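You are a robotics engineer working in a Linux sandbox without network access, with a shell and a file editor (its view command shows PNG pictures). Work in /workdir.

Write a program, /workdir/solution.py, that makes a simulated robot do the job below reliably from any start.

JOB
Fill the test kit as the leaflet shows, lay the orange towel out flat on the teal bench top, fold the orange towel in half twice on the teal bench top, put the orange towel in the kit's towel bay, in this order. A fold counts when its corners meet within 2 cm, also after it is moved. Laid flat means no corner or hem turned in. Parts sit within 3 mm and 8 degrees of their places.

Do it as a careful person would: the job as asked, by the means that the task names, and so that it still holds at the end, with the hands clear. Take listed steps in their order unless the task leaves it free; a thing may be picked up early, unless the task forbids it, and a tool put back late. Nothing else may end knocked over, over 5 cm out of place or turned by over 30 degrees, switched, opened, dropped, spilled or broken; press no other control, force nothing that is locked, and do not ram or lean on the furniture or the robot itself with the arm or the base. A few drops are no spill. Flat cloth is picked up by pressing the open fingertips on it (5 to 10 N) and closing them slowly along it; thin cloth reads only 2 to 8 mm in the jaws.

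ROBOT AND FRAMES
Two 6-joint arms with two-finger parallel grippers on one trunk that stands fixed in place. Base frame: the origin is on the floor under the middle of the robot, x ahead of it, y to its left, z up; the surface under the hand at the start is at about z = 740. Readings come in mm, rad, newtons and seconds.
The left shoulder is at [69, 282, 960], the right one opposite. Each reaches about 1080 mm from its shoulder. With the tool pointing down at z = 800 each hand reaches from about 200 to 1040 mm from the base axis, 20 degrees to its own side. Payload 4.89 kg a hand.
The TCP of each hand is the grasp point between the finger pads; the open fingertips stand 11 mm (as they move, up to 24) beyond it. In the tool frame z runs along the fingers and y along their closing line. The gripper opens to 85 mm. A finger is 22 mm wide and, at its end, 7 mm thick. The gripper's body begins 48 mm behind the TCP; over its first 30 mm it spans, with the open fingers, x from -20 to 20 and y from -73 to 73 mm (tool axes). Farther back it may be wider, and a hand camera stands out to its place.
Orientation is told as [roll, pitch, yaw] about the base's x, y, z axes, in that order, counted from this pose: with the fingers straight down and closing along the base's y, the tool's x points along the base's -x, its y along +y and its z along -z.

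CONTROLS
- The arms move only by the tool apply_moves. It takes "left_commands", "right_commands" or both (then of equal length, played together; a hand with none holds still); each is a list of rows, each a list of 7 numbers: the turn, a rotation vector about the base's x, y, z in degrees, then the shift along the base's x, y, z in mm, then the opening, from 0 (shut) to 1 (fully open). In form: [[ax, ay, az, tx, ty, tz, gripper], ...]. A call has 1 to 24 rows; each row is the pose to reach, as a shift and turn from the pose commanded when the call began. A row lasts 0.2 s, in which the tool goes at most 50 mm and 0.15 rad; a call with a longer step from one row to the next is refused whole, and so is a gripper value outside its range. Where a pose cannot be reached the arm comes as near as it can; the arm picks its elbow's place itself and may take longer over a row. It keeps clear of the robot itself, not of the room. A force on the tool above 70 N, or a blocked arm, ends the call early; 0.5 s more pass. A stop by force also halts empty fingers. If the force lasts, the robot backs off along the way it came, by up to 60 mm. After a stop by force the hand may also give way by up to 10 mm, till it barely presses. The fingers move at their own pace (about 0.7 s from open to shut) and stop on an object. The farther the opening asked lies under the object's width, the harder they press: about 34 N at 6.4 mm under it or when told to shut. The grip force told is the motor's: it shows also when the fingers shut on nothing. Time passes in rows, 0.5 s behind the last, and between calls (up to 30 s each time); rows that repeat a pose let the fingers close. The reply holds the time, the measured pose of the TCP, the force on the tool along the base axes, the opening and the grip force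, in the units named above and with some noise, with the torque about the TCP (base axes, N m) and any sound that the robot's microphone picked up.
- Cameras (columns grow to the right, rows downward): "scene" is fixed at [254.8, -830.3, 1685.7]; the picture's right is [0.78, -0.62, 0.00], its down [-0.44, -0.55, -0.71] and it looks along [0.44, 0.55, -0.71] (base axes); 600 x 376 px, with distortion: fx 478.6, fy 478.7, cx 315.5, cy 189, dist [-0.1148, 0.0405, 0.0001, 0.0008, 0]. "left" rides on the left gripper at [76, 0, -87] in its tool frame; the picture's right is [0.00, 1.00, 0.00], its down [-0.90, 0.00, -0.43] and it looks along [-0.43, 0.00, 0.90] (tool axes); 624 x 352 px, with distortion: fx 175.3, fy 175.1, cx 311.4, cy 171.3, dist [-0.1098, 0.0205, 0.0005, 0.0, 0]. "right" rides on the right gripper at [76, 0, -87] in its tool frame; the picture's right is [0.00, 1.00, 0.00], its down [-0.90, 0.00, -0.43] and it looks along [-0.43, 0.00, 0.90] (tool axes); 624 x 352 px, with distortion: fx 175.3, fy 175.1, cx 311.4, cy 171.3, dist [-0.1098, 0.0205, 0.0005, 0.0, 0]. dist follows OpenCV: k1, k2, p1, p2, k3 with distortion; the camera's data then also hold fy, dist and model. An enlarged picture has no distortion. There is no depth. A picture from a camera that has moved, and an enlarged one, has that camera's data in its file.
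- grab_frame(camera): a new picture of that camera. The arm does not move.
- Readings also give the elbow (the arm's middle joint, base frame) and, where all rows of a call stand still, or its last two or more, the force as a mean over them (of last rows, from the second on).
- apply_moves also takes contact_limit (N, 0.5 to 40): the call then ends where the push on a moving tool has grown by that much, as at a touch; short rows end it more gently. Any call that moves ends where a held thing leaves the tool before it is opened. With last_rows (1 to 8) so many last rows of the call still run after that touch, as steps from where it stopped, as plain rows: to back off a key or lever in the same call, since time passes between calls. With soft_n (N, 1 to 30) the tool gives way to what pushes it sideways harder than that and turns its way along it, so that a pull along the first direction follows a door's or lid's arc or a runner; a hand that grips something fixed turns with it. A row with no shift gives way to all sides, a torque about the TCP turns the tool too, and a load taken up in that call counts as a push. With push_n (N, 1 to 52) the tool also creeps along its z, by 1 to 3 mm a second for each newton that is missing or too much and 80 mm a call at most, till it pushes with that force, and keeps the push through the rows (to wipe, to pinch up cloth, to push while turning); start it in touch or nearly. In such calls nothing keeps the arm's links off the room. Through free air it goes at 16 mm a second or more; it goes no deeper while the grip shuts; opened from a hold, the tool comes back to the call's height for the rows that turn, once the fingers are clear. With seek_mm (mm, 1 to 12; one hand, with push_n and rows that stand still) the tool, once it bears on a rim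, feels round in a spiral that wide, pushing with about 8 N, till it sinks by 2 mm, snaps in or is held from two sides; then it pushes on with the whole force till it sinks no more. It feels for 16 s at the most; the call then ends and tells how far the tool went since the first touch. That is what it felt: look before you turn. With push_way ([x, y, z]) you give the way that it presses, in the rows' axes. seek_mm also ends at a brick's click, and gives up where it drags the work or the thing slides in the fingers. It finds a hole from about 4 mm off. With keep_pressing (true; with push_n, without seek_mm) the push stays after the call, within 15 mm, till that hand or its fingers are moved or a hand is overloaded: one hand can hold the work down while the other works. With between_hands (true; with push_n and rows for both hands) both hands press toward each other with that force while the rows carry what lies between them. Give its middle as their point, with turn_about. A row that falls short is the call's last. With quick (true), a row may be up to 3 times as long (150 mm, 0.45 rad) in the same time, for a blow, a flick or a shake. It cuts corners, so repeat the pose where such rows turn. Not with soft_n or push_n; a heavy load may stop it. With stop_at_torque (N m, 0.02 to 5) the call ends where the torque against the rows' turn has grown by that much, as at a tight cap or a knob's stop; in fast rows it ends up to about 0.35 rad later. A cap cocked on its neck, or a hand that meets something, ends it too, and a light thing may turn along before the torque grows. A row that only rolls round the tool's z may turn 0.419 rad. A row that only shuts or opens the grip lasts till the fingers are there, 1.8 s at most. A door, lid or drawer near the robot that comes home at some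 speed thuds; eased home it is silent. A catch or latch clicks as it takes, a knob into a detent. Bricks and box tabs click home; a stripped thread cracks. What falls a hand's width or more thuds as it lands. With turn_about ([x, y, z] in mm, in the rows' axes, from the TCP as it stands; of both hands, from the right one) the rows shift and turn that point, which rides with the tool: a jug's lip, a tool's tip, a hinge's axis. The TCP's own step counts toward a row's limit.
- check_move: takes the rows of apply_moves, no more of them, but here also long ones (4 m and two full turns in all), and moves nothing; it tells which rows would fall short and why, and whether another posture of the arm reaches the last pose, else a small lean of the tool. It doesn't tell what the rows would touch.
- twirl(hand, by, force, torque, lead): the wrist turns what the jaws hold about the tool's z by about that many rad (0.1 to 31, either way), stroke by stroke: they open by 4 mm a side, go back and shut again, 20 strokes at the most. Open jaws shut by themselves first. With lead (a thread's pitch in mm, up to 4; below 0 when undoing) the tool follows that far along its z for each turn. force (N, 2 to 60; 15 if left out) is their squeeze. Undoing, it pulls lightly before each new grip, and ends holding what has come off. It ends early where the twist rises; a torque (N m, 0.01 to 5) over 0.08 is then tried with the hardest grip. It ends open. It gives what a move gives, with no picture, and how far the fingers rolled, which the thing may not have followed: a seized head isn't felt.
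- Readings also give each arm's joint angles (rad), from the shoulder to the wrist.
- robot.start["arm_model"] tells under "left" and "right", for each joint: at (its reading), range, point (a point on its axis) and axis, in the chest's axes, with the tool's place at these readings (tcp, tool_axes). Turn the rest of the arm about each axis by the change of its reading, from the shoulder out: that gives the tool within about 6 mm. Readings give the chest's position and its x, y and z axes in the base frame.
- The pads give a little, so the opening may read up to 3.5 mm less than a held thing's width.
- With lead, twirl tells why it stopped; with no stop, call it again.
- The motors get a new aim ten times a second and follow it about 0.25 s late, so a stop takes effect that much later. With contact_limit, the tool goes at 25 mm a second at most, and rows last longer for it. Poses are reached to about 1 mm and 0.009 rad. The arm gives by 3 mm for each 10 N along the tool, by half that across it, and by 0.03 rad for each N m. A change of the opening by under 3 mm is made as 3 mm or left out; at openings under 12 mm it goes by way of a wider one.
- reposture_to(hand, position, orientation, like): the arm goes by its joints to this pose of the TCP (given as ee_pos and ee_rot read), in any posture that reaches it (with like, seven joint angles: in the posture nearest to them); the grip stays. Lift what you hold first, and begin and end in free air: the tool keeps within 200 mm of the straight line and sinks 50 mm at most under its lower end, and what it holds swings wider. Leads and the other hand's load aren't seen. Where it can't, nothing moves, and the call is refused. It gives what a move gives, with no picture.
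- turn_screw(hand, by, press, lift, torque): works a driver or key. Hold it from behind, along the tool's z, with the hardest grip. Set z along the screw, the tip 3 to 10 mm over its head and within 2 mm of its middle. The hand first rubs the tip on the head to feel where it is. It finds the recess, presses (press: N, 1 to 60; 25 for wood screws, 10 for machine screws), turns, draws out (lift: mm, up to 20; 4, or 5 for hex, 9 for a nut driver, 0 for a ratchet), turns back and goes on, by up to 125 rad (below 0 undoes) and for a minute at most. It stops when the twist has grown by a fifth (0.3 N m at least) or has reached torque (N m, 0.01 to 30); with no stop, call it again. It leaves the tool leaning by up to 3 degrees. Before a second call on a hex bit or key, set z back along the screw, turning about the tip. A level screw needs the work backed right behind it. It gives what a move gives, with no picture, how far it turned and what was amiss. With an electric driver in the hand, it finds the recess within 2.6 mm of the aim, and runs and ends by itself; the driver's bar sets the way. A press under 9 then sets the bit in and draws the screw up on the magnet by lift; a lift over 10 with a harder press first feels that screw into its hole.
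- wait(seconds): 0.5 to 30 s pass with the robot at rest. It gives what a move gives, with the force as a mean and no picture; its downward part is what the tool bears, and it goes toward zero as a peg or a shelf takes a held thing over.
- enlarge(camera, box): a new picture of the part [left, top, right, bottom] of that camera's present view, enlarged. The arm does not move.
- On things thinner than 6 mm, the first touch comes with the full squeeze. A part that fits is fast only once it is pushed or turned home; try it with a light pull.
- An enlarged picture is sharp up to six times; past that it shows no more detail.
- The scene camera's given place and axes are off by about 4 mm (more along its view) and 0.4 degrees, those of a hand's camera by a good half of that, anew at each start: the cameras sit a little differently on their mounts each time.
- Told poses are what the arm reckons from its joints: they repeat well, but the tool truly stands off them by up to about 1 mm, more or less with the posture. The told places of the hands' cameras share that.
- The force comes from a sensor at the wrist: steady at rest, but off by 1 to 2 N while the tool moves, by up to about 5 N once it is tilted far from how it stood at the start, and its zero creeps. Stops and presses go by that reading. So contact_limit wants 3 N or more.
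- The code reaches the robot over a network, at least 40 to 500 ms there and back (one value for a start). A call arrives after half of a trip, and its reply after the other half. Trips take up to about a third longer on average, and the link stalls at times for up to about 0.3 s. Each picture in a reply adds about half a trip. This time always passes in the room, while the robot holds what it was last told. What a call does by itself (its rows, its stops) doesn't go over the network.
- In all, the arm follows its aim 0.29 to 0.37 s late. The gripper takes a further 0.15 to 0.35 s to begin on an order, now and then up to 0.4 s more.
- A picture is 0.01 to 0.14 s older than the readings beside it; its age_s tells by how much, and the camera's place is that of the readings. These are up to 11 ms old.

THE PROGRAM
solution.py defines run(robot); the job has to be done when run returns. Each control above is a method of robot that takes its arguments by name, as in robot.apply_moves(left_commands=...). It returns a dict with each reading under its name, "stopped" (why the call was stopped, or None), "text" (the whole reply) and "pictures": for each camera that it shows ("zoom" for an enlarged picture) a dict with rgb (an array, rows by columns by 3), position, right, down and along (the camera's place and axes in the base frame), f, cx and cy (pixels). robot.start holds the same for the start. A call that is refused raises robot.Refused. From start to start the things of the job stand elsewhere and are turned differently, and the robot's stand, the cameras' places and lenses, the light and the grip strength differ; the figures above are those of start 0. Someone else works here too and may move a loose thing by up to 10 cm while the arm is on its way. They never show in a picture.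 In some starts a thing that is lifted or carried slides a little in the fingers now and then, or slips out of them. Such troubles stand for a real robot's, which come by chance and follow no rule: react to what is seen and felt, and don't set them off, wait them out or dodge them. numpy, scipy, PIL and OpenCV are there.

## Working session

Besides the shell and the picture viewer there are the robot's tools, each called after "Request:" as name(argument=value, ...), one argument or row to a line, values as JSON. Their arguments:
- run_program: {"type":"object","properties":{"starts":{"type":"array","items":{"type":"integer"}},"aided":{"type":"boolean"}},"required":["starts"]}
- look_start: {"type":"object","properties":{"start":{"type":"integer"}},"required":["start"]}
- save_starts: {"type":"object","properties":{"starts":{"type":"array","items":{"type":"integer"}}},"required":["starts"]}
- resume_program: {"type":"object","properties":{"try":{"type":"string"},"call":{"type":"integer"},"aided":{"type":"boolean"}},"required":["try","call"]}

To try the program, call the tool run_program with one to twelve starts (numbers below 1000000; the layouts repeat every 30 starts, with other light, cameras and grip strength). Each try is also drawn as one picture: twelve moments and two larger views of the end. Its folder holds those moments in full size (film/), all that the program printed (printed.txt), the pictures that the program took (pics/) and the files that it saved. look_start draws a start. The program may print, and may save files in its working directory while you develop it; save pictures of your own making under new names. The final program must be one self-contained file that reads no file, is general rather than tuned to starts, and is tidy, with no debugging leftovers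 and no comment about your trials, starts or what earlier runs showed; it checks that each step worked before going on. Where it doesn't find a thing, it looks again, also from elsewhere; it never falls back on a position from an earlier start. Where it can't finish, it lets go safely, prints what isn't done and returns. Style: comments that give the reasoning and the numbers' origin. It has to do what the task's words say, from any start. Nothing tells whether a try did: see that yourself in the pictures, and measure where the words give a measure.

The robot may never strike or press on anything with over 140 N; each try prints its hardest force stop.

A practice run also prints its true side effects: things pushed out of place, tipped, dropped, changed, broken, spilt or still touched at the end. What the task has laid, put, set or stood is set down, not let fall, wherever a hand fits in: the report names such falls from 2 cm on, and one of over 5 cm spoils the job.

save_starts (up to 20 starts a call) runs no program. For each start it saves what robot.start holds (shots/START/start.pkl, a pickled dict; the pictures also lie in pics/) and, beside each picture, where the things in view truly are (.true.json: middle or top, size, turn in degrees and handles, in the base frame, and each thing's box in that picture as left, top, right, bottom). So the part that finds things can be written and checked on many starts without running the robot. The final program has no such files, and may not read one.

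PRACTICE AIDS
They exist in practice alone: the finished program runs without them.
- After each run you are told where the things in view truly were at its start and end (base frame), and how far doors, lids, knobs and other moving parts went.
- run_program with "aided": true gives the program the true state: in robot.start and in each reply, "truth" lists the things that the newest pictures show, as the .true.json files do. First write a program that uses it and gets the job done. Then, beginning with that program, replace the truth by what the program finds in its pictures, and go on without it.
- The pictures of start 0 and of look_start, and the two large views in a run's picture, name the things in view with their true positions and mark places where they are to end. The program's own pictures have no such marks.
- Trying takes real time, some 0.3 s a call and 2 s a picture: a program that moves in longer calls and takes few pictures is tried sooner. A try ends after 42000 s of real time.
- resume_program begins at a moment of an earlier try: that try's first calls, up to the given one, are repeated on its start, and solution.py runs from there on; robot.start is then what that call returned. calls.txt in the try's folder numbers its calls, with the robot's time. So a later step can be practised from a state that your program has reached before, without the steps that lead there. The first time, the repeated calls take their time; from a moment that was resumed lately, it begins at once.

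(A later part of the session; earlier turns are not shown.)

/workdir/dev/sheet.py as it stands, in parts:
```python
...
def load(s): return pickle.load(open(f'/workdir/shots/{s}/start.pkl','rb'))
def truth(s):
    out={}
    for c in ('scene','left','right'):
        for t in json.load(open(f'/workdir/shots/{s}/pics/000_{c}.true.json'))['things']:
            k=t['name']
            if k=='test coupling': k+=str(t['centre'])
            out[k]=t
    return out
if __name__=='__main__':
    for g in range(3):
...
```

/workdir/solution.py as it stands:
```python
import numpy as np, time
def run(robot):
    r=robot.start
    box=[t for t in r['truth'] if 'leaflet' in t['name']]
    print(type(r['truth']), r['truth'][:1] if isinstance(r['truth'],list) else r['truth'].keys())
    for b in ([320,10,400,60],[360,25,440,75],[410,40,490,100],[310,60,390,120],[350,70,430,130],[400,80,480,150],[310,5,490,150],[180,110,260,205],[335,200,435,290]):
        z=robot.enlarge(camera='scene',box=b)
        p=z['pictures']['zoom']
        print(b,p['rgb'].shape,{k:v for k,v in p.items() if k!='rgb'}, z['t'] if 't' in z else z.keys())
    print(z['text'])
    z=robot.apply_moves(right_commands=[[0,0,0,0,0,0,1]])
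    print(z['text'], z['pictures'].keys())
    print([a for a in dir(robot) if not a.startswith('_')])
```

Request:
run_program(
  starts=[7],
  aided=true,
)

```text
start 7: the program ran to its end; ended at 4 s after 10 calls; force stops 0; side effects: none; picture: runs/004_start7/film.png
truly, at the start (base frame, mm): blue test gauge middle [627.0, 0.0, 755.0], turned 179.0 degrees; green test gauge middle [728.0, 89.0, 755.0], turned 164.0 degrees; red test gauge middle [489.0, 105.0, 755.0], turned 92.0 degrees; small test adapter middle [430.0, 124.0, 756.0], turned 85.0 degrees; test coupling middle [722.0, 29.0, 758.0], turned -23.0 degrees; medium test adapter middle [604.0, 115.0, 756.0], turned 15.0 degrees; test coupling middle [601.0, 68.0, 758.0], turned -26.0 degrees; large test adapter middle [414.0, -106.0, 756.0], turned 156.0 degrees; test coupling middle [518.0, 46.0, 758.0], turned 64.0 degrees; orange towel middle [524.0, 271.0, 756.0], its own corners [[575.0, 297.0, 741.0], [634.0, 261.0, 754.0], [441.0, 216.0, 741.0], [484.0, 356.0, 755.0]], 32% lying open; teal bench top top [700.0, 30.0, 740.0], turned -90.0 degrees; kit's towel bay top [622.0, -295.0, 744.0], turned -90.0 degrees; test kit case middle [558.0, -295.0, 754.0], turned -90.0 degrees; test kit leaflet middle [902.0, -118.0, 873.0], turned -88.0 degrees
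truly, at the end (base frame, mm): blue test gauge middle [627.0, 0.0, 755.0], turned 179.0 degrees; green test gauge middle [728.0, 89.0, 755.0], turned 164.0 degrees; red test gauge middle [489.0, 105.0, 755.0], turned 92.0 degrees; small test adapter middle [430.0, 124.0, 756.0], turned 85.0 degrees; test coupling middle [722.0, 29.0, 758.0], turned -23.0 degrees; medium test adapter middle [604.0, 115.0, 756.0], turned 15.0 degrees; test coupling middle [601.0, 68.0, 758.0], turned -26.0 degrees; large test adapter middle [414.0, -106.0, 756.0], turned 156.0 degrees; test coupling middle [518.0, 46.0, 758.0], turned 64.0 degrees; orange towel middle [524.0, 271.0, 756.0], its own corners [[575.0, 297.0, 741.0], [634.0, 261.0, 754.0], [441.0, 216.0, 741.0], [484.0, 356.0, 755.0]], 32% lying open; teal bench top top [700.0, 30.0, 740.0], turned -90.0 degrees; kit's towel bay top [622.0, -295.0, 744.0], turned -90.0 degrees; test kit case middle [558.0, -295.0, 754.0], turned -90.0 degrees; test kit leaflet middle [902.0, -118.0, 873.0], turned -88.0 degrees
0.2, 'cy': 737.1, 'age_s': 0.078} dict_keys(['stopped', 'text', '6.10 times; it has an f, cx and cy of its own', 'truth', 'pictures'])
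[400, 80, 480, 150] (377, 600, 3) {'position': array([ 297.1, -159.8, 2028.9]), 'right': array([ 0.4126, -0.9109,  0.    ]), 'down': array([-0.8916, -0.4038, -0.2048]), 'along': array([ 0.1865,  0.0845, -0.9788]), 'f': 2264.8, 'cx': -359.2, 'cy': 580.5, 'age_s': 0.047} dict_keys(['stopped', 'text', '5.21 times; it has an f, cx and cy of its own', 'truth', 'pictures'])
[310, 5, 490, 150] (377, 600, 3) {'position': array([ 297.1, -159.8, 2028.9]), 'right': array([ 0.4126, -0.9109,  0.    ]), 'down': array([-0.8916, -0.4038, -0.2048]), 'along': array([ 0.1865,  0.0845, -0.9788]), 'f': 1078.1, 'cx': 82.7, 'cy': 473.1, 'age_s': 0.089} dict_keys(['stopped', 'text', '2.48 times; it has an f, cx and cy of its own', 'truth', 'pictures'])
[180, 110, 260, 205] (377, 600, 3) {'position': array([ 297.1, -159.8, 2028.9]), 'right': array([ 0.4126, -0.9109,  0.    ]), 'down': array([-0.8916, -0.4038, -0.2048]), 'along': array([ 0.1865,  0.0845, -0.9788]), 'f': 1698.1, 'cx': 677.4, 'cy': 313.2, 'age_s': 0.092} dict_keys(['stopped', 'text', '3.91 times; it has an f, cx and cy of its own', 'truth', 'pictures'])
[335, 200, 435, 290] (377, 600, 3) {'position': array([ 297.1, -159.8, 2028.9]), 'right': array([ 0.4126, -0.9109,  0.    ]), 'down': array([-0.8916, -0.4038, -0.2048]), 'along': array([ 0.1865,  0.0845, -0.9788]), 'f': 1791.8, 'cx': 10.0, 'cy': -45.3, 'age_s': 0.095} dict_keys(['stopped', 'text', '4.12 times; it has an f, cx and cy of its own', 'truth', 'pictures'])
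4.12 times; it has an f, cx and cy of its own
t: 3.6
left_ee_pos: [668.5, 310.2, 1058.4]
left_ee_rot: [0.0, 0.002, -0.002]
left_force: [0.1, 0.1, 0.2]
left_mean force: [0.02, -0.06, 0.01]
left_torque: [-0.02, 0.02, 0.0]
left_grip_width: 85.3
left_grip_force: 0.1
left_joint angles: [-0.04, 0.281, 0.0, 1.464, 1.744, 1.571, -0.042]
left_elbow: [178.1, 418.0, 1368.2]
right_ee_pos: [666.5, -285.5, 1028.4]
right_ee_rot: [0.0, 0.0, 0.0]
right_force: [-0.3, -0.2, 0.0]
right_mean force: [0.03, 0.03, 0.01]
right_torque: [0.03, -0.05, 0.0]
right_grip_width: 85.3
right_grip_force: 0.0
right_joint angles: [0.002, 0.302, 0.0, 1.515, 1.817, 1.571, 0.002]
right_elbow: [185.9, -412.9, 1366.0]
right joints allow a turn about the tool's z of: [2.967, -2.967]
chest position: [-0.1, -0.1, 960.0]
chest axes: [[1.0, 0.0, 0.0], [0.0, 1.0, 0.0], [0.0, 0.0, 1.0]] dict_keys([])
['Refused', 'start']
```

```bash
cd /workdir; ls -R runs/004_start7 | head -70; cat runs/004_start7/calls.txt | cut -c1-200; cd runs/004_start7/pics; python3 -c "
from PIL import Image
import glob, numpy as np
f=sorted(glob.glob('*zoom.png'))
im=[np.array(Image.open(x).convert('RGB')) for x in f]
Image.fromarray(np.vstack([np.hstack(im[i*3:i*3+3]) for i in range(3)])).save('/workdir/out/a.png')"
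```

```text
runs/004_start7:
calls.txt
film
film.png
pics
printed.txt
solution.py

runs/004_start7/film:
00_0s.png
01_0s.png
02_0s.png
03_0s.png
04_0s.png
05_0s.png
06_4s.png
07_4s.png
08_4s.png
09_4s.png
10_4s.png
11_4s.png

runs/004_start7/pics:
000_left.json
000_left.png
000_right.json
000_right.png
000_scene.json
000_scene.png
001_zoom.json
001_zoom.png
002_zoom.json
002_zoom.png
003_zoom.json
003_zoom.png
004_zoom.json
004_zoom.png
005_zoom.json
005_zoom.png
006_zoom.json
006_zoom.png
007_zoom.json
007_zoom.png
008_zoom.json
008_zoom.png
009_zoom.json
009_zoom.png
1 0.1 s enlarge
2 0.4 s enlarge
3 0.7 s enlarge
4 0.9 s enlarge
5 1.2 s enlarge
6 1.6 s enlarge
7 1.9 s enlarge
8 2.1 s enlarge
9 2.4 s enlarge
10 3.6 s apply_moves
```

View /workdir/out/a.png

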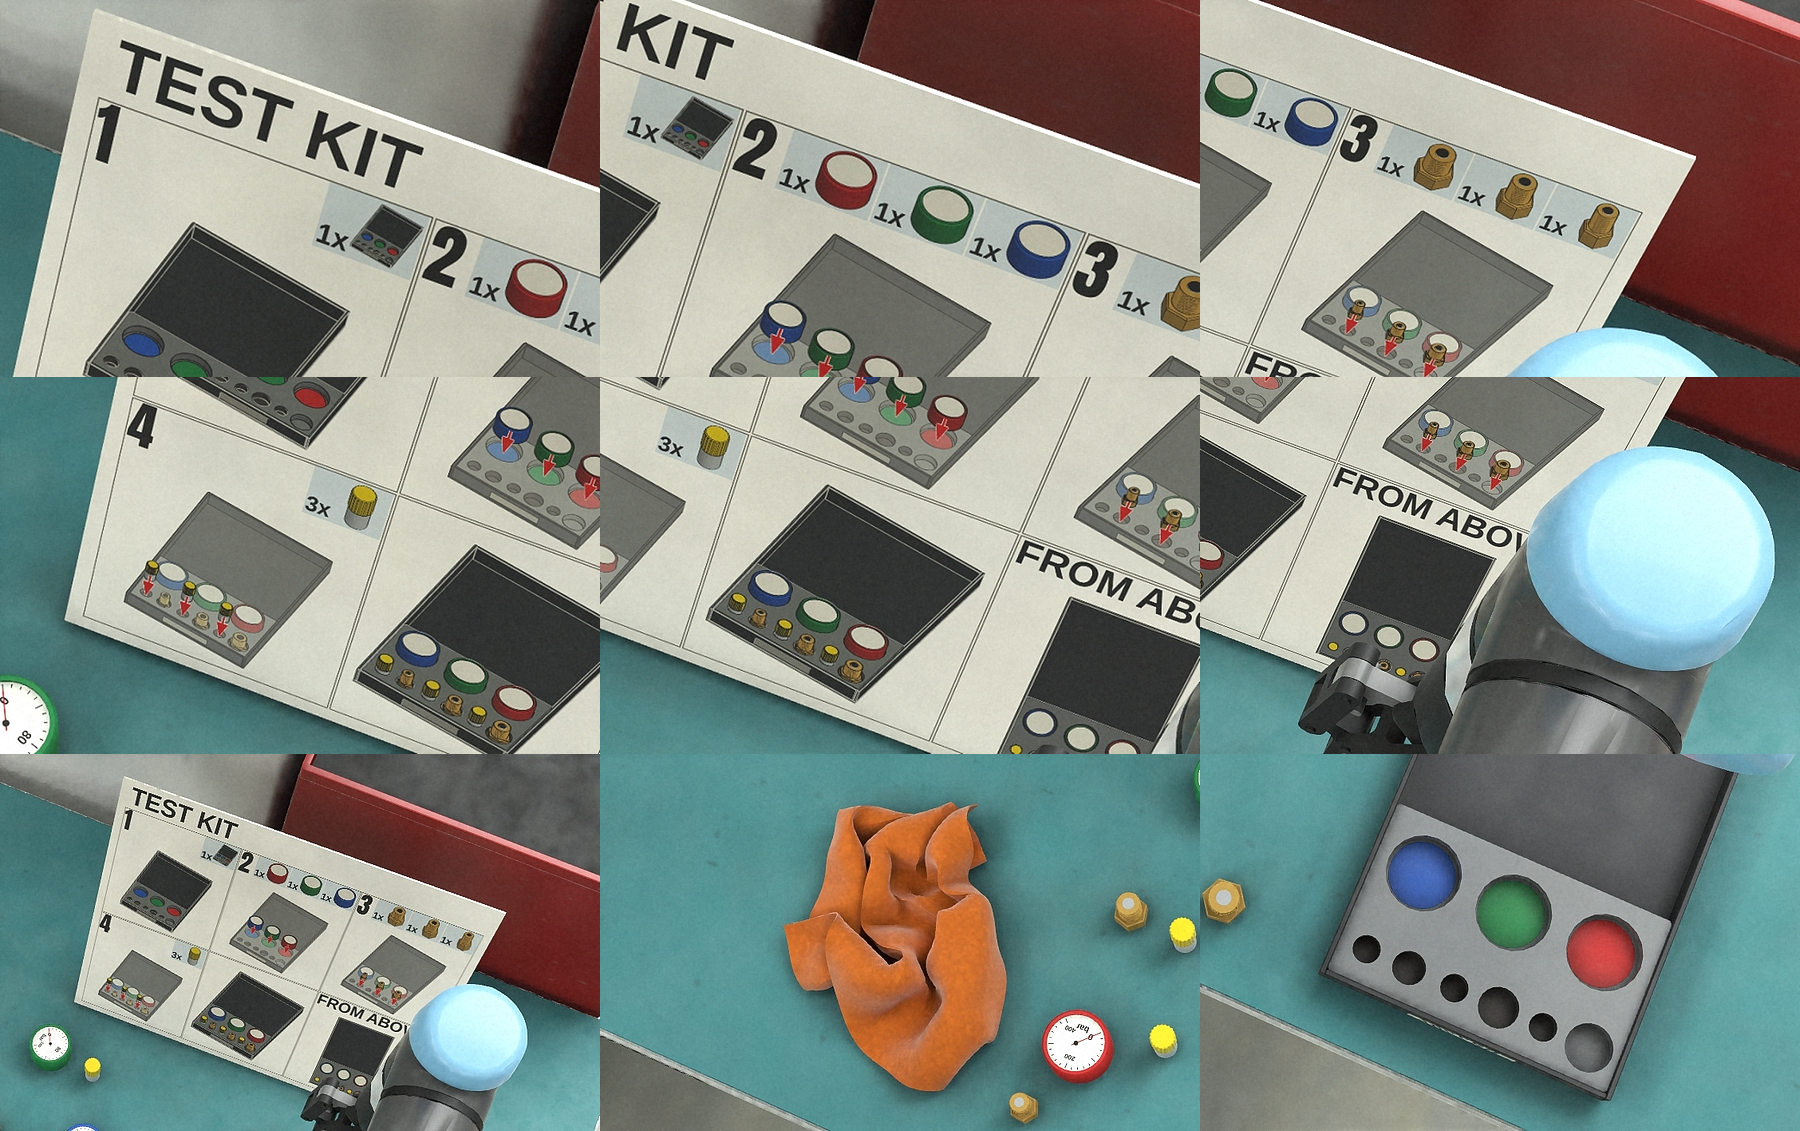

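View /workdir/out/sheet1.png

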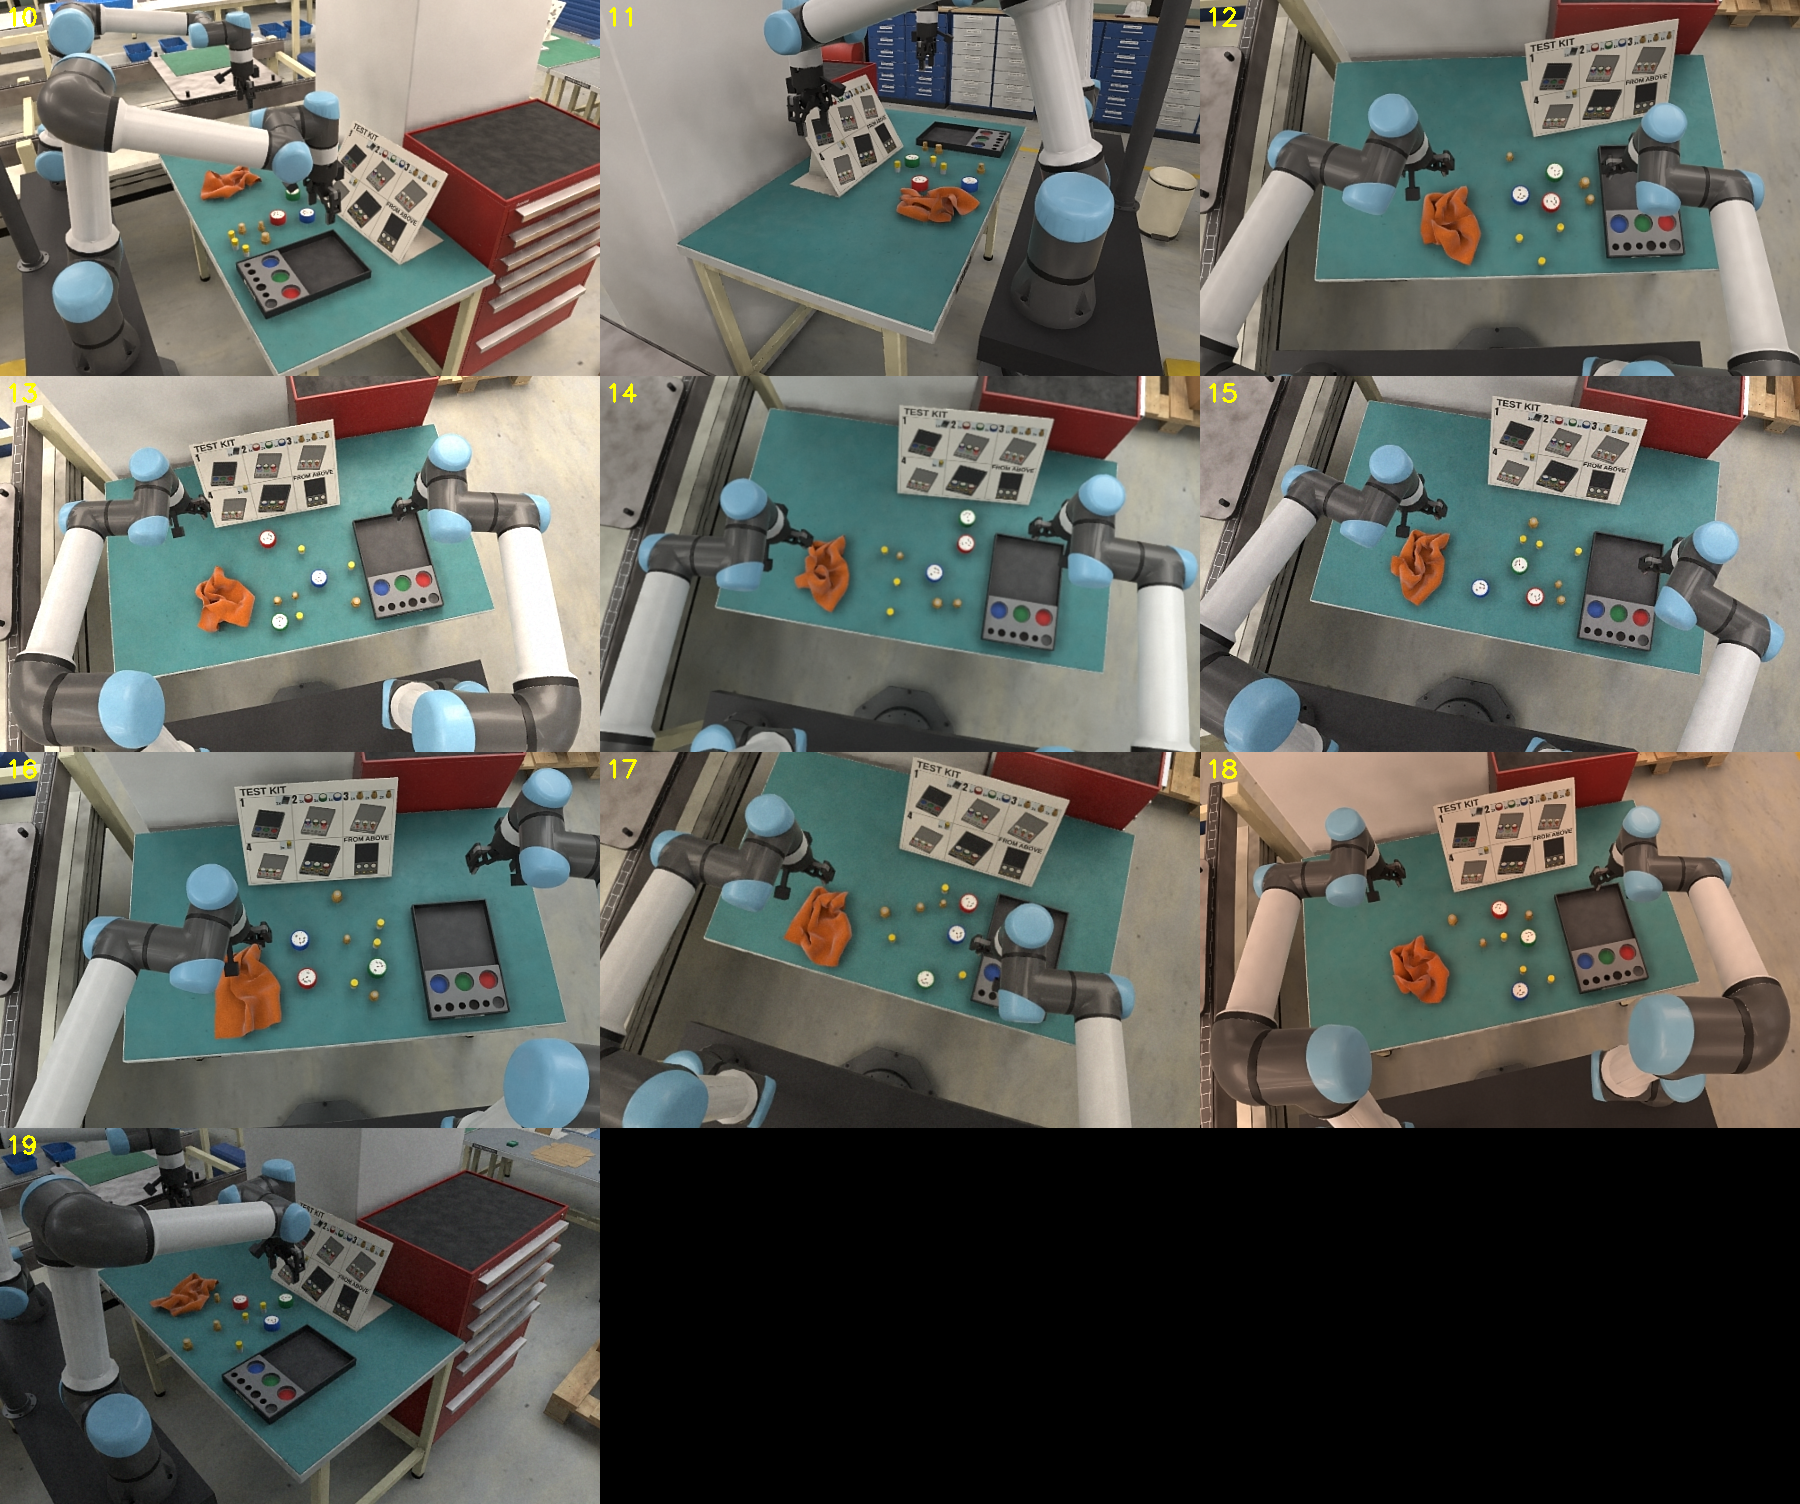

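View /workdir/out/sheet2.png

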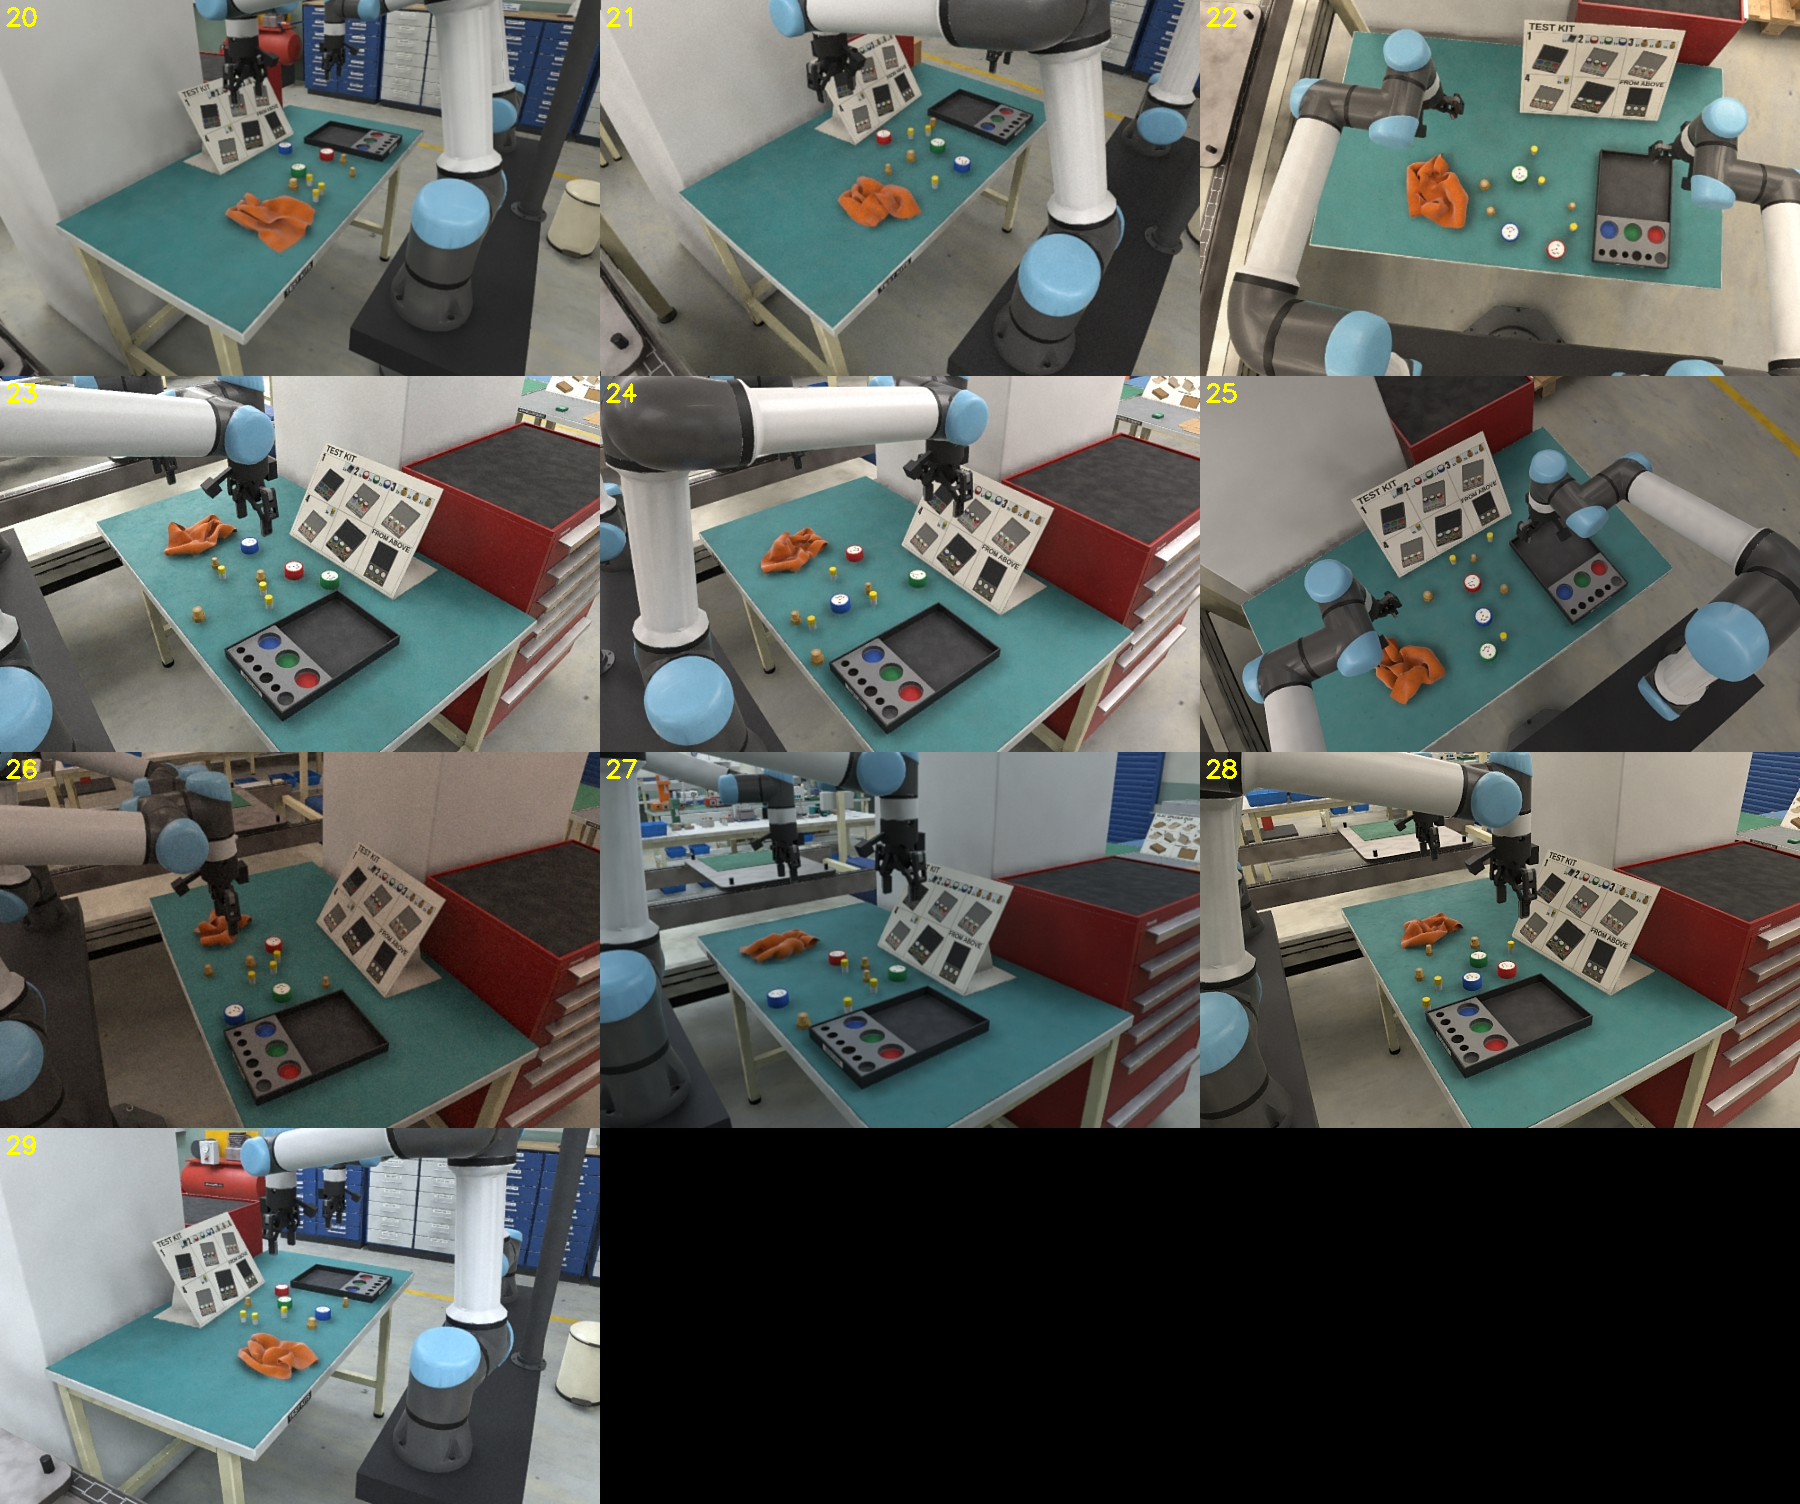

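```bash
cd /workdir
cat > dev/base.py <<'E'
import numpy as np, cv2, time
from scipy.spatial.transform import Rotation as Rot, Slerp
R0=np.diag([-1.,1.,-1.])
def ori(yaw=0,pitch=0,roll=0):
    return Rot.from_euler('xyz',[roll,pitch,yaw],degrees=True).as_matrix()@R0
class Rig:
    def __init__(s,robot):
        s.r=robot; s.last=robot.start
        s.grip={h:(1.0 if s.last[h+'_grip_width']>80 else (0.0 if s.last[h+'_grip_force']>5 else s.last[h+'_grip_width']/85)) for h in('left','right')}
    def pos(s,h): return np.array(s.last[h+'_ee_pos'],float)
    def rot(s,h): return Rot.from_euler('xyz',s.last[h+'_ee_rot']).as_matrix()@R0
    def play(s,paths,**kw):
        n=len(next(iter(paths.values())))
        for a in range(0,n,24):
            args={}
            for h,path in paths.items():
                p0,R=(s.pos(h),s.rot(h)) if a==0 else path[a-1][:2]
                args[h+'_commands']=[[*map(float,np.degrees(Rot.from_matrix(Q@R.T).as_rotvec())),*map(float,p-p0),float(g)] for p,Q,g in path[a:a+24]]
                s.grip[h]=path[a:a+24][-1][2]
            s.last=s.r.apply_moves(**args,**kw)
            if s.last['stopped']: break
        return s.last
    def go(s,step=45,turn=0.14,hold=0,opts={},**targets):
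        "targets: hand=list of (p,R,g)"
        targets={h:(t if isinstance(t,list) else [t]) for h,t in targets.items()}
        cur={h:(s.pos(h),s.rot(h),s.grip[h]) for h in targets}
        paths={h:[] for h in targets}
        for k in range(len(next(iter(targets.values())))):
            nxt={}
            n=1
            for h in targets:
                p,R,g=targets[h][k]
                p=cur[h][0] if p is None else np.array(p,float); R=cur[h][1] if R is None else R; g=cur[h][2] if g is None else g
                nxt[h]=(p,R,g)
                n=max(n,int(np.ceil(np.linalg.norm(p-cur[h][0])/step)),int(np.ceil(Rot.from_matrix(R@cur[h][1].T).magnitude()/turn)))
            for h in targets:
                rv=Rot.from_matrix(nxt[h][1]@cur[h][1].T).as_rotvec()
                for i in range(1,n+1):
                    paths[h].append((cur[h][0]+(nxt[h][0]-cur[h][0])*i/n,Rot.from_rotvec(rv*i/n).as_matrix()@cur[h][1],nxt[h][2]))
            cur=nxt
        for h in paths: paths[h]+=[paths[h][-1]]*hold
        return s.play(paths,**opts)
    def show(s,tag,h):
        l=s.last
        print(tag,'t',l['t'],h,l[h+'_ee_pos'],l[h+'_ee_rot'],'F',l[h+'_force'],'w',l[h+'_grip_width'],l[h+'_grip_force'],l['stopped'],round(time.time()-T0))
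T0=time.time()
E
cat dev/base.py > solution.py; cat >> solution.py <<'E'
def run(robot):
    g=Rig(robot)
    T={t['name']:t for t in robot.start['truth']}
    c=np.array(T['test kit case']['centre']); tw=np.array(T['orange towel']['centre'])
    g.go(right=([560,-150,1100],ori(),1),left=([tw[0]+20,tw[1]+30,1000],ori(),1)); g.show('survey','right')
    robot.grab_frame(camera='right'); robot.enlarge(camera='right',box=[112,0,512,226])
    robot.grab_frame(camera='left'); robot.enlarge(camera='left',box=[162,20,462,190])
    P=c+[-100,0,0]
    for yaw,z in ((0,900),(0,830),(80,850),(-80,850)):
        off=Rot.from_euler('z',yaw,degrees=True).apply([40,0,0])
        tgt=[P[0]+off[0],P[1]+off[1],z]
        g.go(right=(tgt,ori(yaw),1)); g.show(str(tgt),'right')
        robot.grab_frame(camera='right')
        robot.enlarge(camera='right',box=[162,20,462,190])
    L=np.array(T['test kit leaflet']['centre'])
    g.go(right=([L[0]-250,L[1]-130,930],ori(0,-20),1)); g.show('leaf','right')
    robot.grab_frame(camera='right')
    robot.enlarge(camera='right',box=[232,70,392,160])
    robot.enlarge(camera='right',box=[232,130,392,220])
    print(g.last['text'])
E
```

```text
(no output)
```

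Request:
run_program(
  starts=[7],
  aided=true,
)

```text
start 7: the program ran to its end; ended at 21 s after 21 calls; force stops 0; side effects: none; picture: runs/005_start7/film.png
truly, at the start (base frame, mm): blue test gauge middle [627.0, 0.0, 755.0], turned 179.0 degrees; green test gauge middle [728.0, 89.0, 755.0], turned 164.0 degrees; red test gauge middle [489.0, 105.0, 755.0], turned 92.0 degrees; small test adapter middle [430.0, 124.0, 756.0], turned 85.0 degrees; test coupling middle [722.0, 29.0, 758.0], turned -23.0 degrees; medium test adapter middle [604.0, 115.0, 756.0], turned 15.0 degrees; test coupling middle [601.0, 68.0, 758.0], turned -26.0 degrees; large test adapter middle [414.0, -106.0, 756.0], turned 156.0 degrees; test coupling middle [518.0, 46.0, 758.0], turned 64.0 degrees; orange towel middle [524.0, 271.0, 756.0], its own corners [[575.0, 297.0, 741.0], [634.0, 261.0, 754.0], [441.0, 216.0, 741.0], [484.0, 356.0, 755.0]], 32% lying open; teal bench top top [700.0, 30.0, 740.0], turned -90.0 degrees; kit's towel bay top [622.0, -295.0, 744.0], turned -90.0 degrees; test kit case middle [558.0, -295.0, 754.0], turned -90.0 degrees; test kit leaflet middle [902.0, -118.0, 873.0], turned -88.0 degrees
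truly, at the end (base frame, mm): blue test gauge middle [627.0, 0.0, 755.0], turned 179.0 degrees; green test gauge middle [728.0, 89.0, 755.0], turned 164.0 degrees; red test gauge middle [489.0, 105.0, 755.0], turned 92.0 degrees; small test adapter middle [430.0, 124.0, 756.0], turned 85.0 degrees; test coupling middle [722.0, 29.0, 758.0], turned -23.0 degrees; medium test adapter middle [604.0, 115.0, 756.0], turned 15.0 degrees; test coupling middle [601.0, 68.0, 758.0], turned -26.0 degrees; large test adapter middle [414.0, -106.0, 756.0], turned 156.0 degrees; test coupling middle [518.0, 46.0, 758.0], turned 64.0 degrees; orange towel middle [524.0, 271.0, 756.0], its own corners [[575.0, 297.0, 741.0], [634.0, 261.0, 754.0], [441.0, 216.0, 741.0], [484.0, 356.0, 755.0]], 32% lying open; teal bench top top [700.0, 30.0, 740.0], turned -90.0 degrees; kit's towel bay top [622.0, -295.0, 744.0], turned -90.0 degrees; test kit case middle [558.0, -295.0, 754.0], turned -90.0 degrees; test kit leaflet middle [902.0, -118.0, 873.0], turned -88.0 degrees
survey t 1.8 right [559.7, -149.6, 1100.1] [-0.002, -0.002, -0.002] F [-0.2, 0.2, -0.2] w 85.3 0.1 None 6
[np.float64(498.0), np.float64(-295.0), 900] t 5.0 right [497.8, -295.6, 899.9] [0.002, 0.0, 0.0] F [0.5, 0.2, 0.4] w 85.3 0.0 None 20
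[np.float64(498.0), np.float64(-295.0), 830] t 6.8 right [498.3, -294.3, 830.1] [0.0, 0.002, 0.0] F [-0.5, 0.3, 0.2] w 85.3 0.1 None 29
[np.float64(464.94592710667723), np.float64(-255.60768987951167), 850] t 10.3 right [464.9, -256.3, 849.7] [-0.004, 0.0, 1.396] F [-0.1, 0.0, 0.3] w 85.3 0.0 None 41
[np.float64(464.94592710667723), np.float64(-334.39231012048833), 850] t 15.7 right [464.5, -333.9, 850.0] [0.005, 0.0, -1.393] F [-0.5, 0.3, 0.2] w 85.3 0.1 None 60
leaf t 20.3 right [652.2, -248.5, 930.3] [0.0, -0.349, -0.004] F [-0.6, -0.1, 0.0] w 85.3 0.2 None 77
t: 20.3
left_ee_pos: [543.8, 301.1, 999.8]
left_ee_rot: [0.0, 0.002, -0.002]
left_force: [0.1, 0.3, 0.1]
left_torque: [-0.05, 0.04, -0.03]
left_grip_width: 85.3
left_grip_force: 0.0
left_joint angles: [-0.031, 0.037, 0.0, 1.908, 1.943, 1.571, -0.033]
left_elbow: [76.1, 413.1, 1385.1]
right_ee_pos: [652.2, -248.5, 930.3]
right_ee_rot: [0.0, -0.349, -0.004]
right_force: [-0.6, -0.1, 0.0]
right_torque: [0.0, -0.09, -0.03]
right_grip_width: 85.3
right_grip_force: 0.2
right_joint angles: [0.073, 0.286, 0.0, 1.957, 2.592, 1.599, 0.072]
right_elbow: [179.1, -403.9, 1367.9]
right joints allow a turn about the tool's z of: [2.967, -3.142]
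chest position: [-0.1, -0.1, 960.0]
chest axes: [[1.0, 0.0, 0.0], [0.0, 1.0, 0.0], [0.0, 0.0, 1.0]]
```

```bash
cd /workdir; cat > dev/mont.py <<'E'
import sys, glob, numpy as np, cv2, os
def mont(files,out,cols=3,w=624,h=352):
    ims=[]
    for f in files:
        im=cv2.imread(f) if isinstance(f,str) else f
        s=min(w/im.shape[1],h/im.shape[0]); im=cv2.resize(im,None,fx=s,fy=s,interpolation=cv2.INTER_AREA)
        c=np.zeros((h,w,3),np.uint8); c[:im.shape[0],:im.shape[1]]=im[:h,:w]
        if isinstance(f,str): cv2.putText(c,os.path.basename(f)[:-4],(4,16),0,0.5,(0,255,255),1)
        ims.append(c)
    while len(ims)%cols: ims.append(np.zeros_like(ims[0]))
    cv2.imwrite(out,np.vstack([np.hstack(ims[i:i+cols]) for i in range(0,len(ims),cols)]))
if __name__=='__main__':
    mont(sys.argv[2:],'/workdir/out/a.png',int(sys.argv[1]))
E
python3 dev/mont.py 3 $(ls runs/005_start7/pics/*.png | grep -v 000_)
```

```text
(no output)
```

View /workdir/out/a.png

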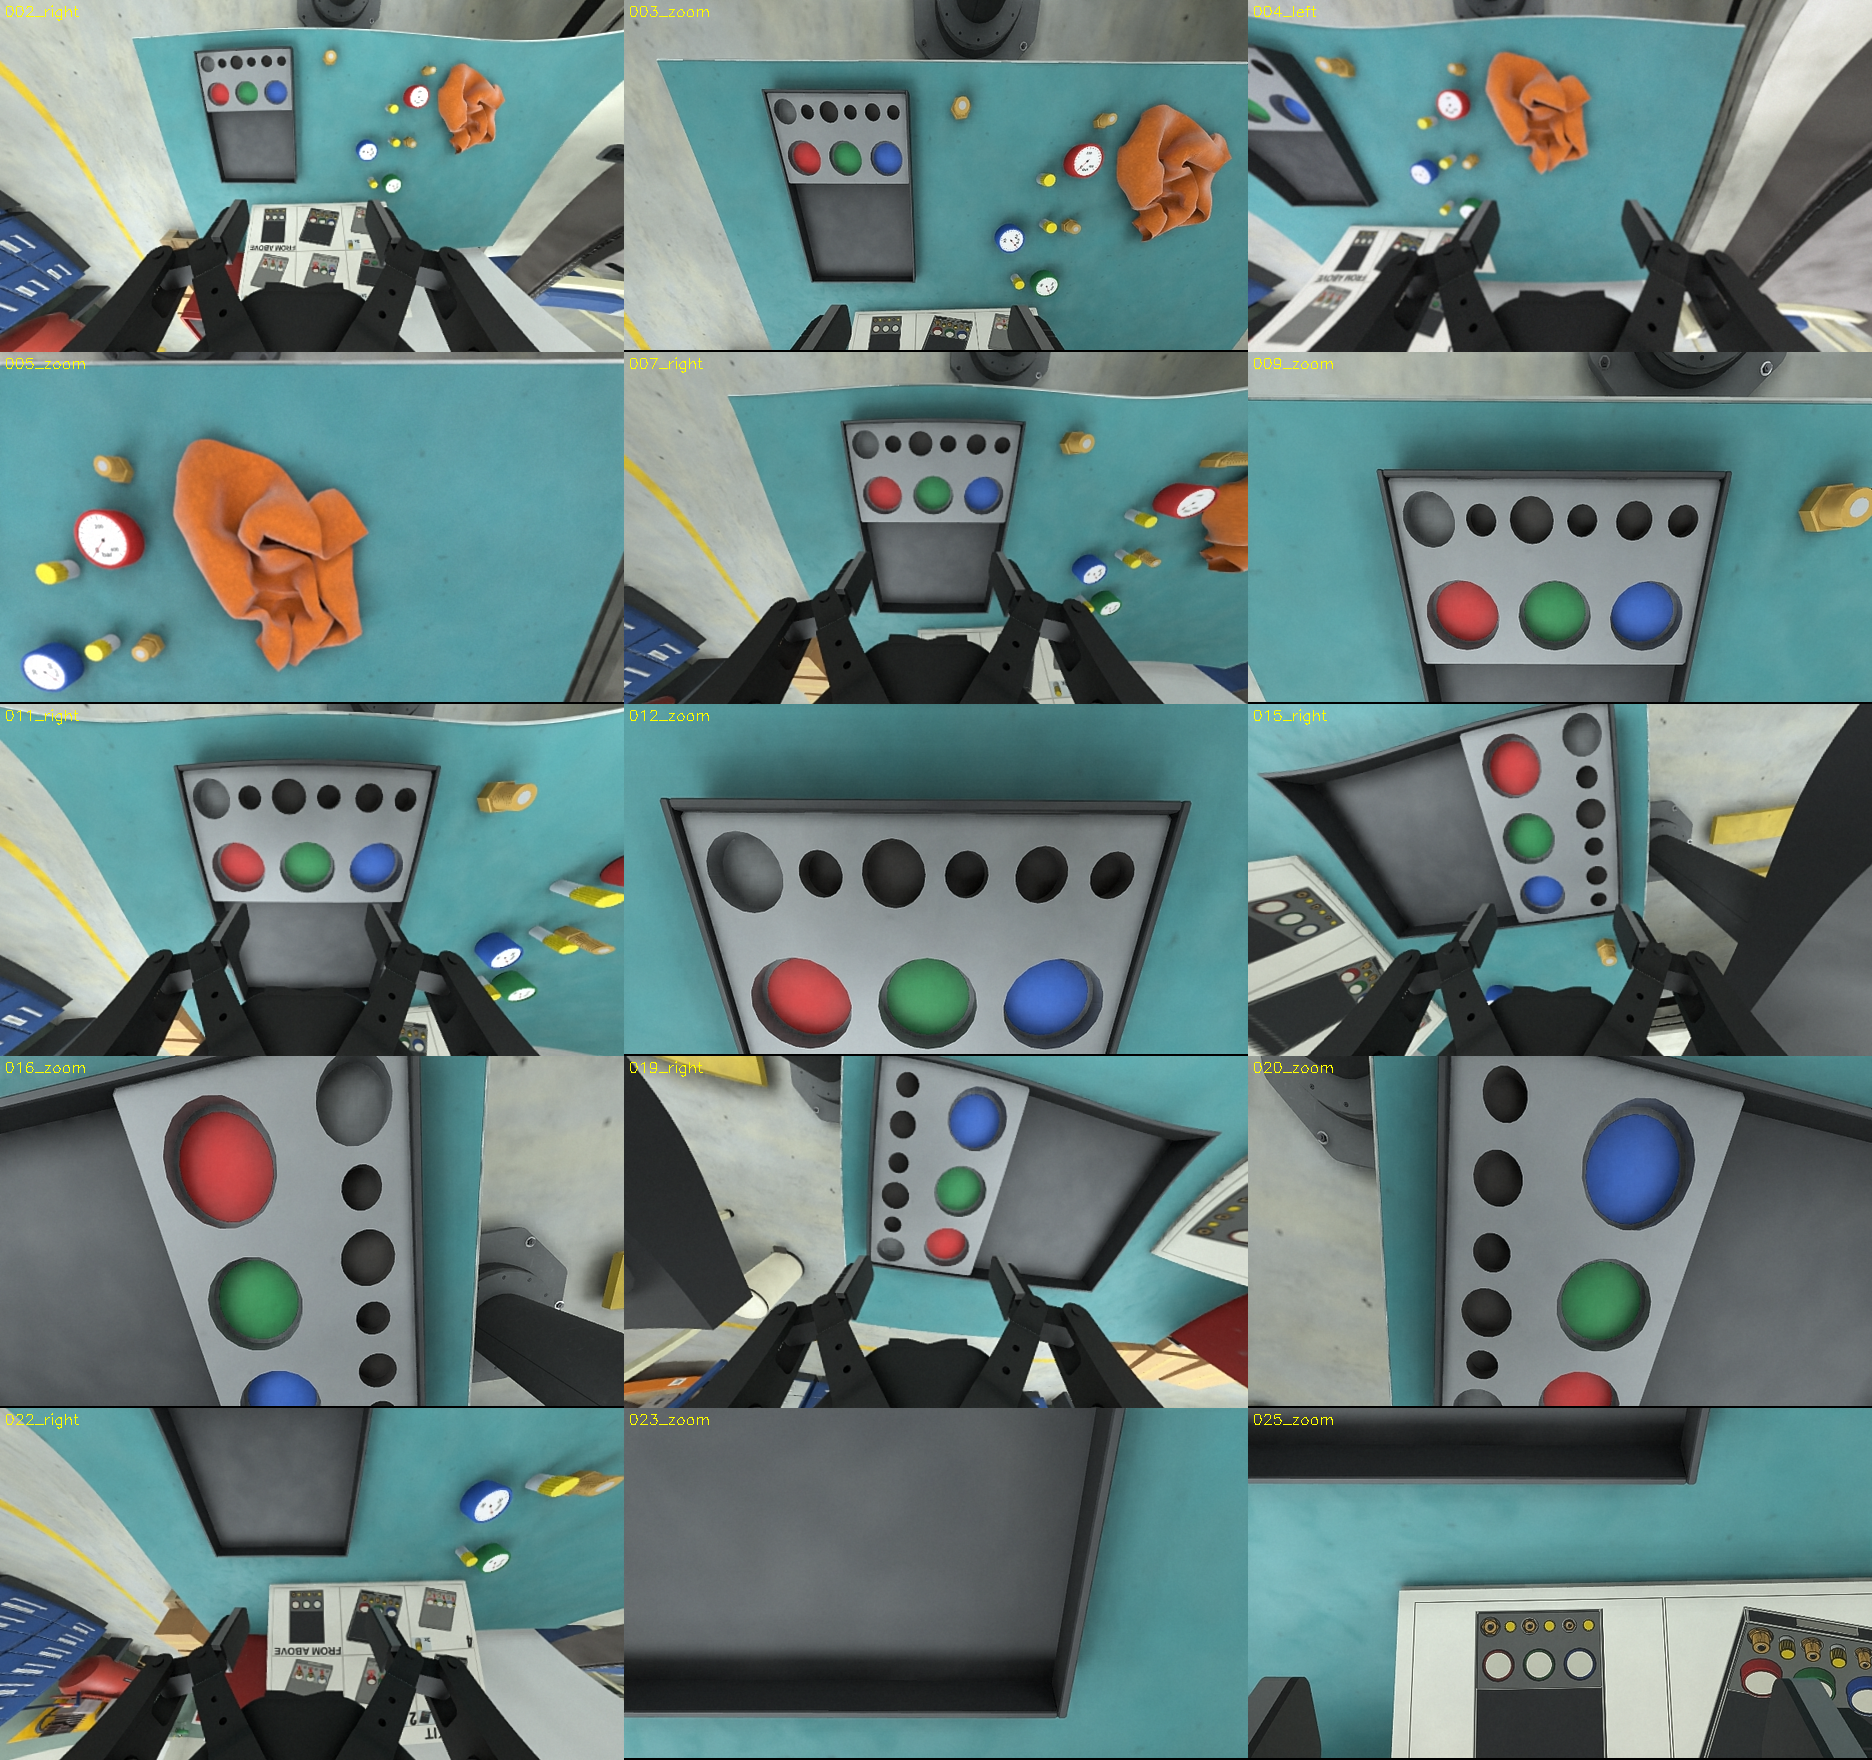

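```bash
cd /workdir; cat > dev/cam.py <<'E'
import numpy as np, cv2, json
def loadpic(path):
    d=json.load(open(path.replace('.png','.json')))
    d={k:(np.array(v) if isinstance(v,list) else v) for k,v in d.items()}
    d['rgb']=cv2.imread(path)[:,:,::-1].copy()
    return d
class Cam:
    def __init__(s,p):
        s.rgb=p['rgb']; s.o=np.array(p['position'],float); s.A=np.array([p['right'],p['down'],p['along']],float)
        s.f=p['f']; s.fy=p.get('fy',p['f']); s.cx=p['cx']; s.cy=p['cy']; s.dist=np.array(p['dist']) if 'dist' in p else None
    def px(s,P):
        q=(np.asarray(P,float)-s.o)@s.A.T
        x=q[...,0]/q[...,2]; y=q[...,1]/q[...,2]
        if s.dist is not None:
            k1,k2,p1,p2,_=s.dist; r=x*x+y*y; k=1+k1*r+k2*r*r
            x,y=x*k+2*p1*x*y+p2*(r+2*x*x),y*k+p1*(r+2*y*y)+2*p2*x*y
        return np.stack([x*s.f+s.cx,y*s.fy+s.cy],-1)
    def top(s,x0,x1,y0,y1,z,res):
        X,Y=np.meshgrid(np.arange(x1,x0,-res),np.arange(y1,y0,-res),indexing='ij')
        uv=s.px(np.stack([X,Y,np.full_like(X,z)],-1)).astype(np.float32)
        return cv2.remap(s.rgb,uv[...,0],uv[...,1],cv2.INTER_CUBIC)
E
cat > dev/fitcase.py <<'E'
import sys; sys.path.insert(0,'/workdir/dev')
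from cam import *
from scipy.optimize import least_squares
from scipy.spatial.transform import Rotation as Rot
from scipy.ndimage import map_coordinates
cams=[Cam(loadpic(f'/workdir/runs/005_start7/pics/{n}_zoom.png')) for n in('003','009','012','016','020')]
ims=[c.top(380,540,-415,-175,760.,0.4) for c in cams[1:]]
cv2.imwrite('/workdir/out/a.png',np.vstack([np.hstack(ims[:2]),np.hstack(ims[2:])])[:,:,::-1])
for c in cams: print(c.f,c.cx,c.cy,c.rgb.shape)
E
python3 dev/fitcase.py
```

```text
232.6 310.9 266.5 (350, 624, 3)
312.6 310.5 314.0 (350, 624, 3)
312.6 310.5 314.0 (350, 624, 3)
312.6 310.5 314.0 (350, 624, 3)
312.6 310.5 314.0 (350, 624, 3)
```

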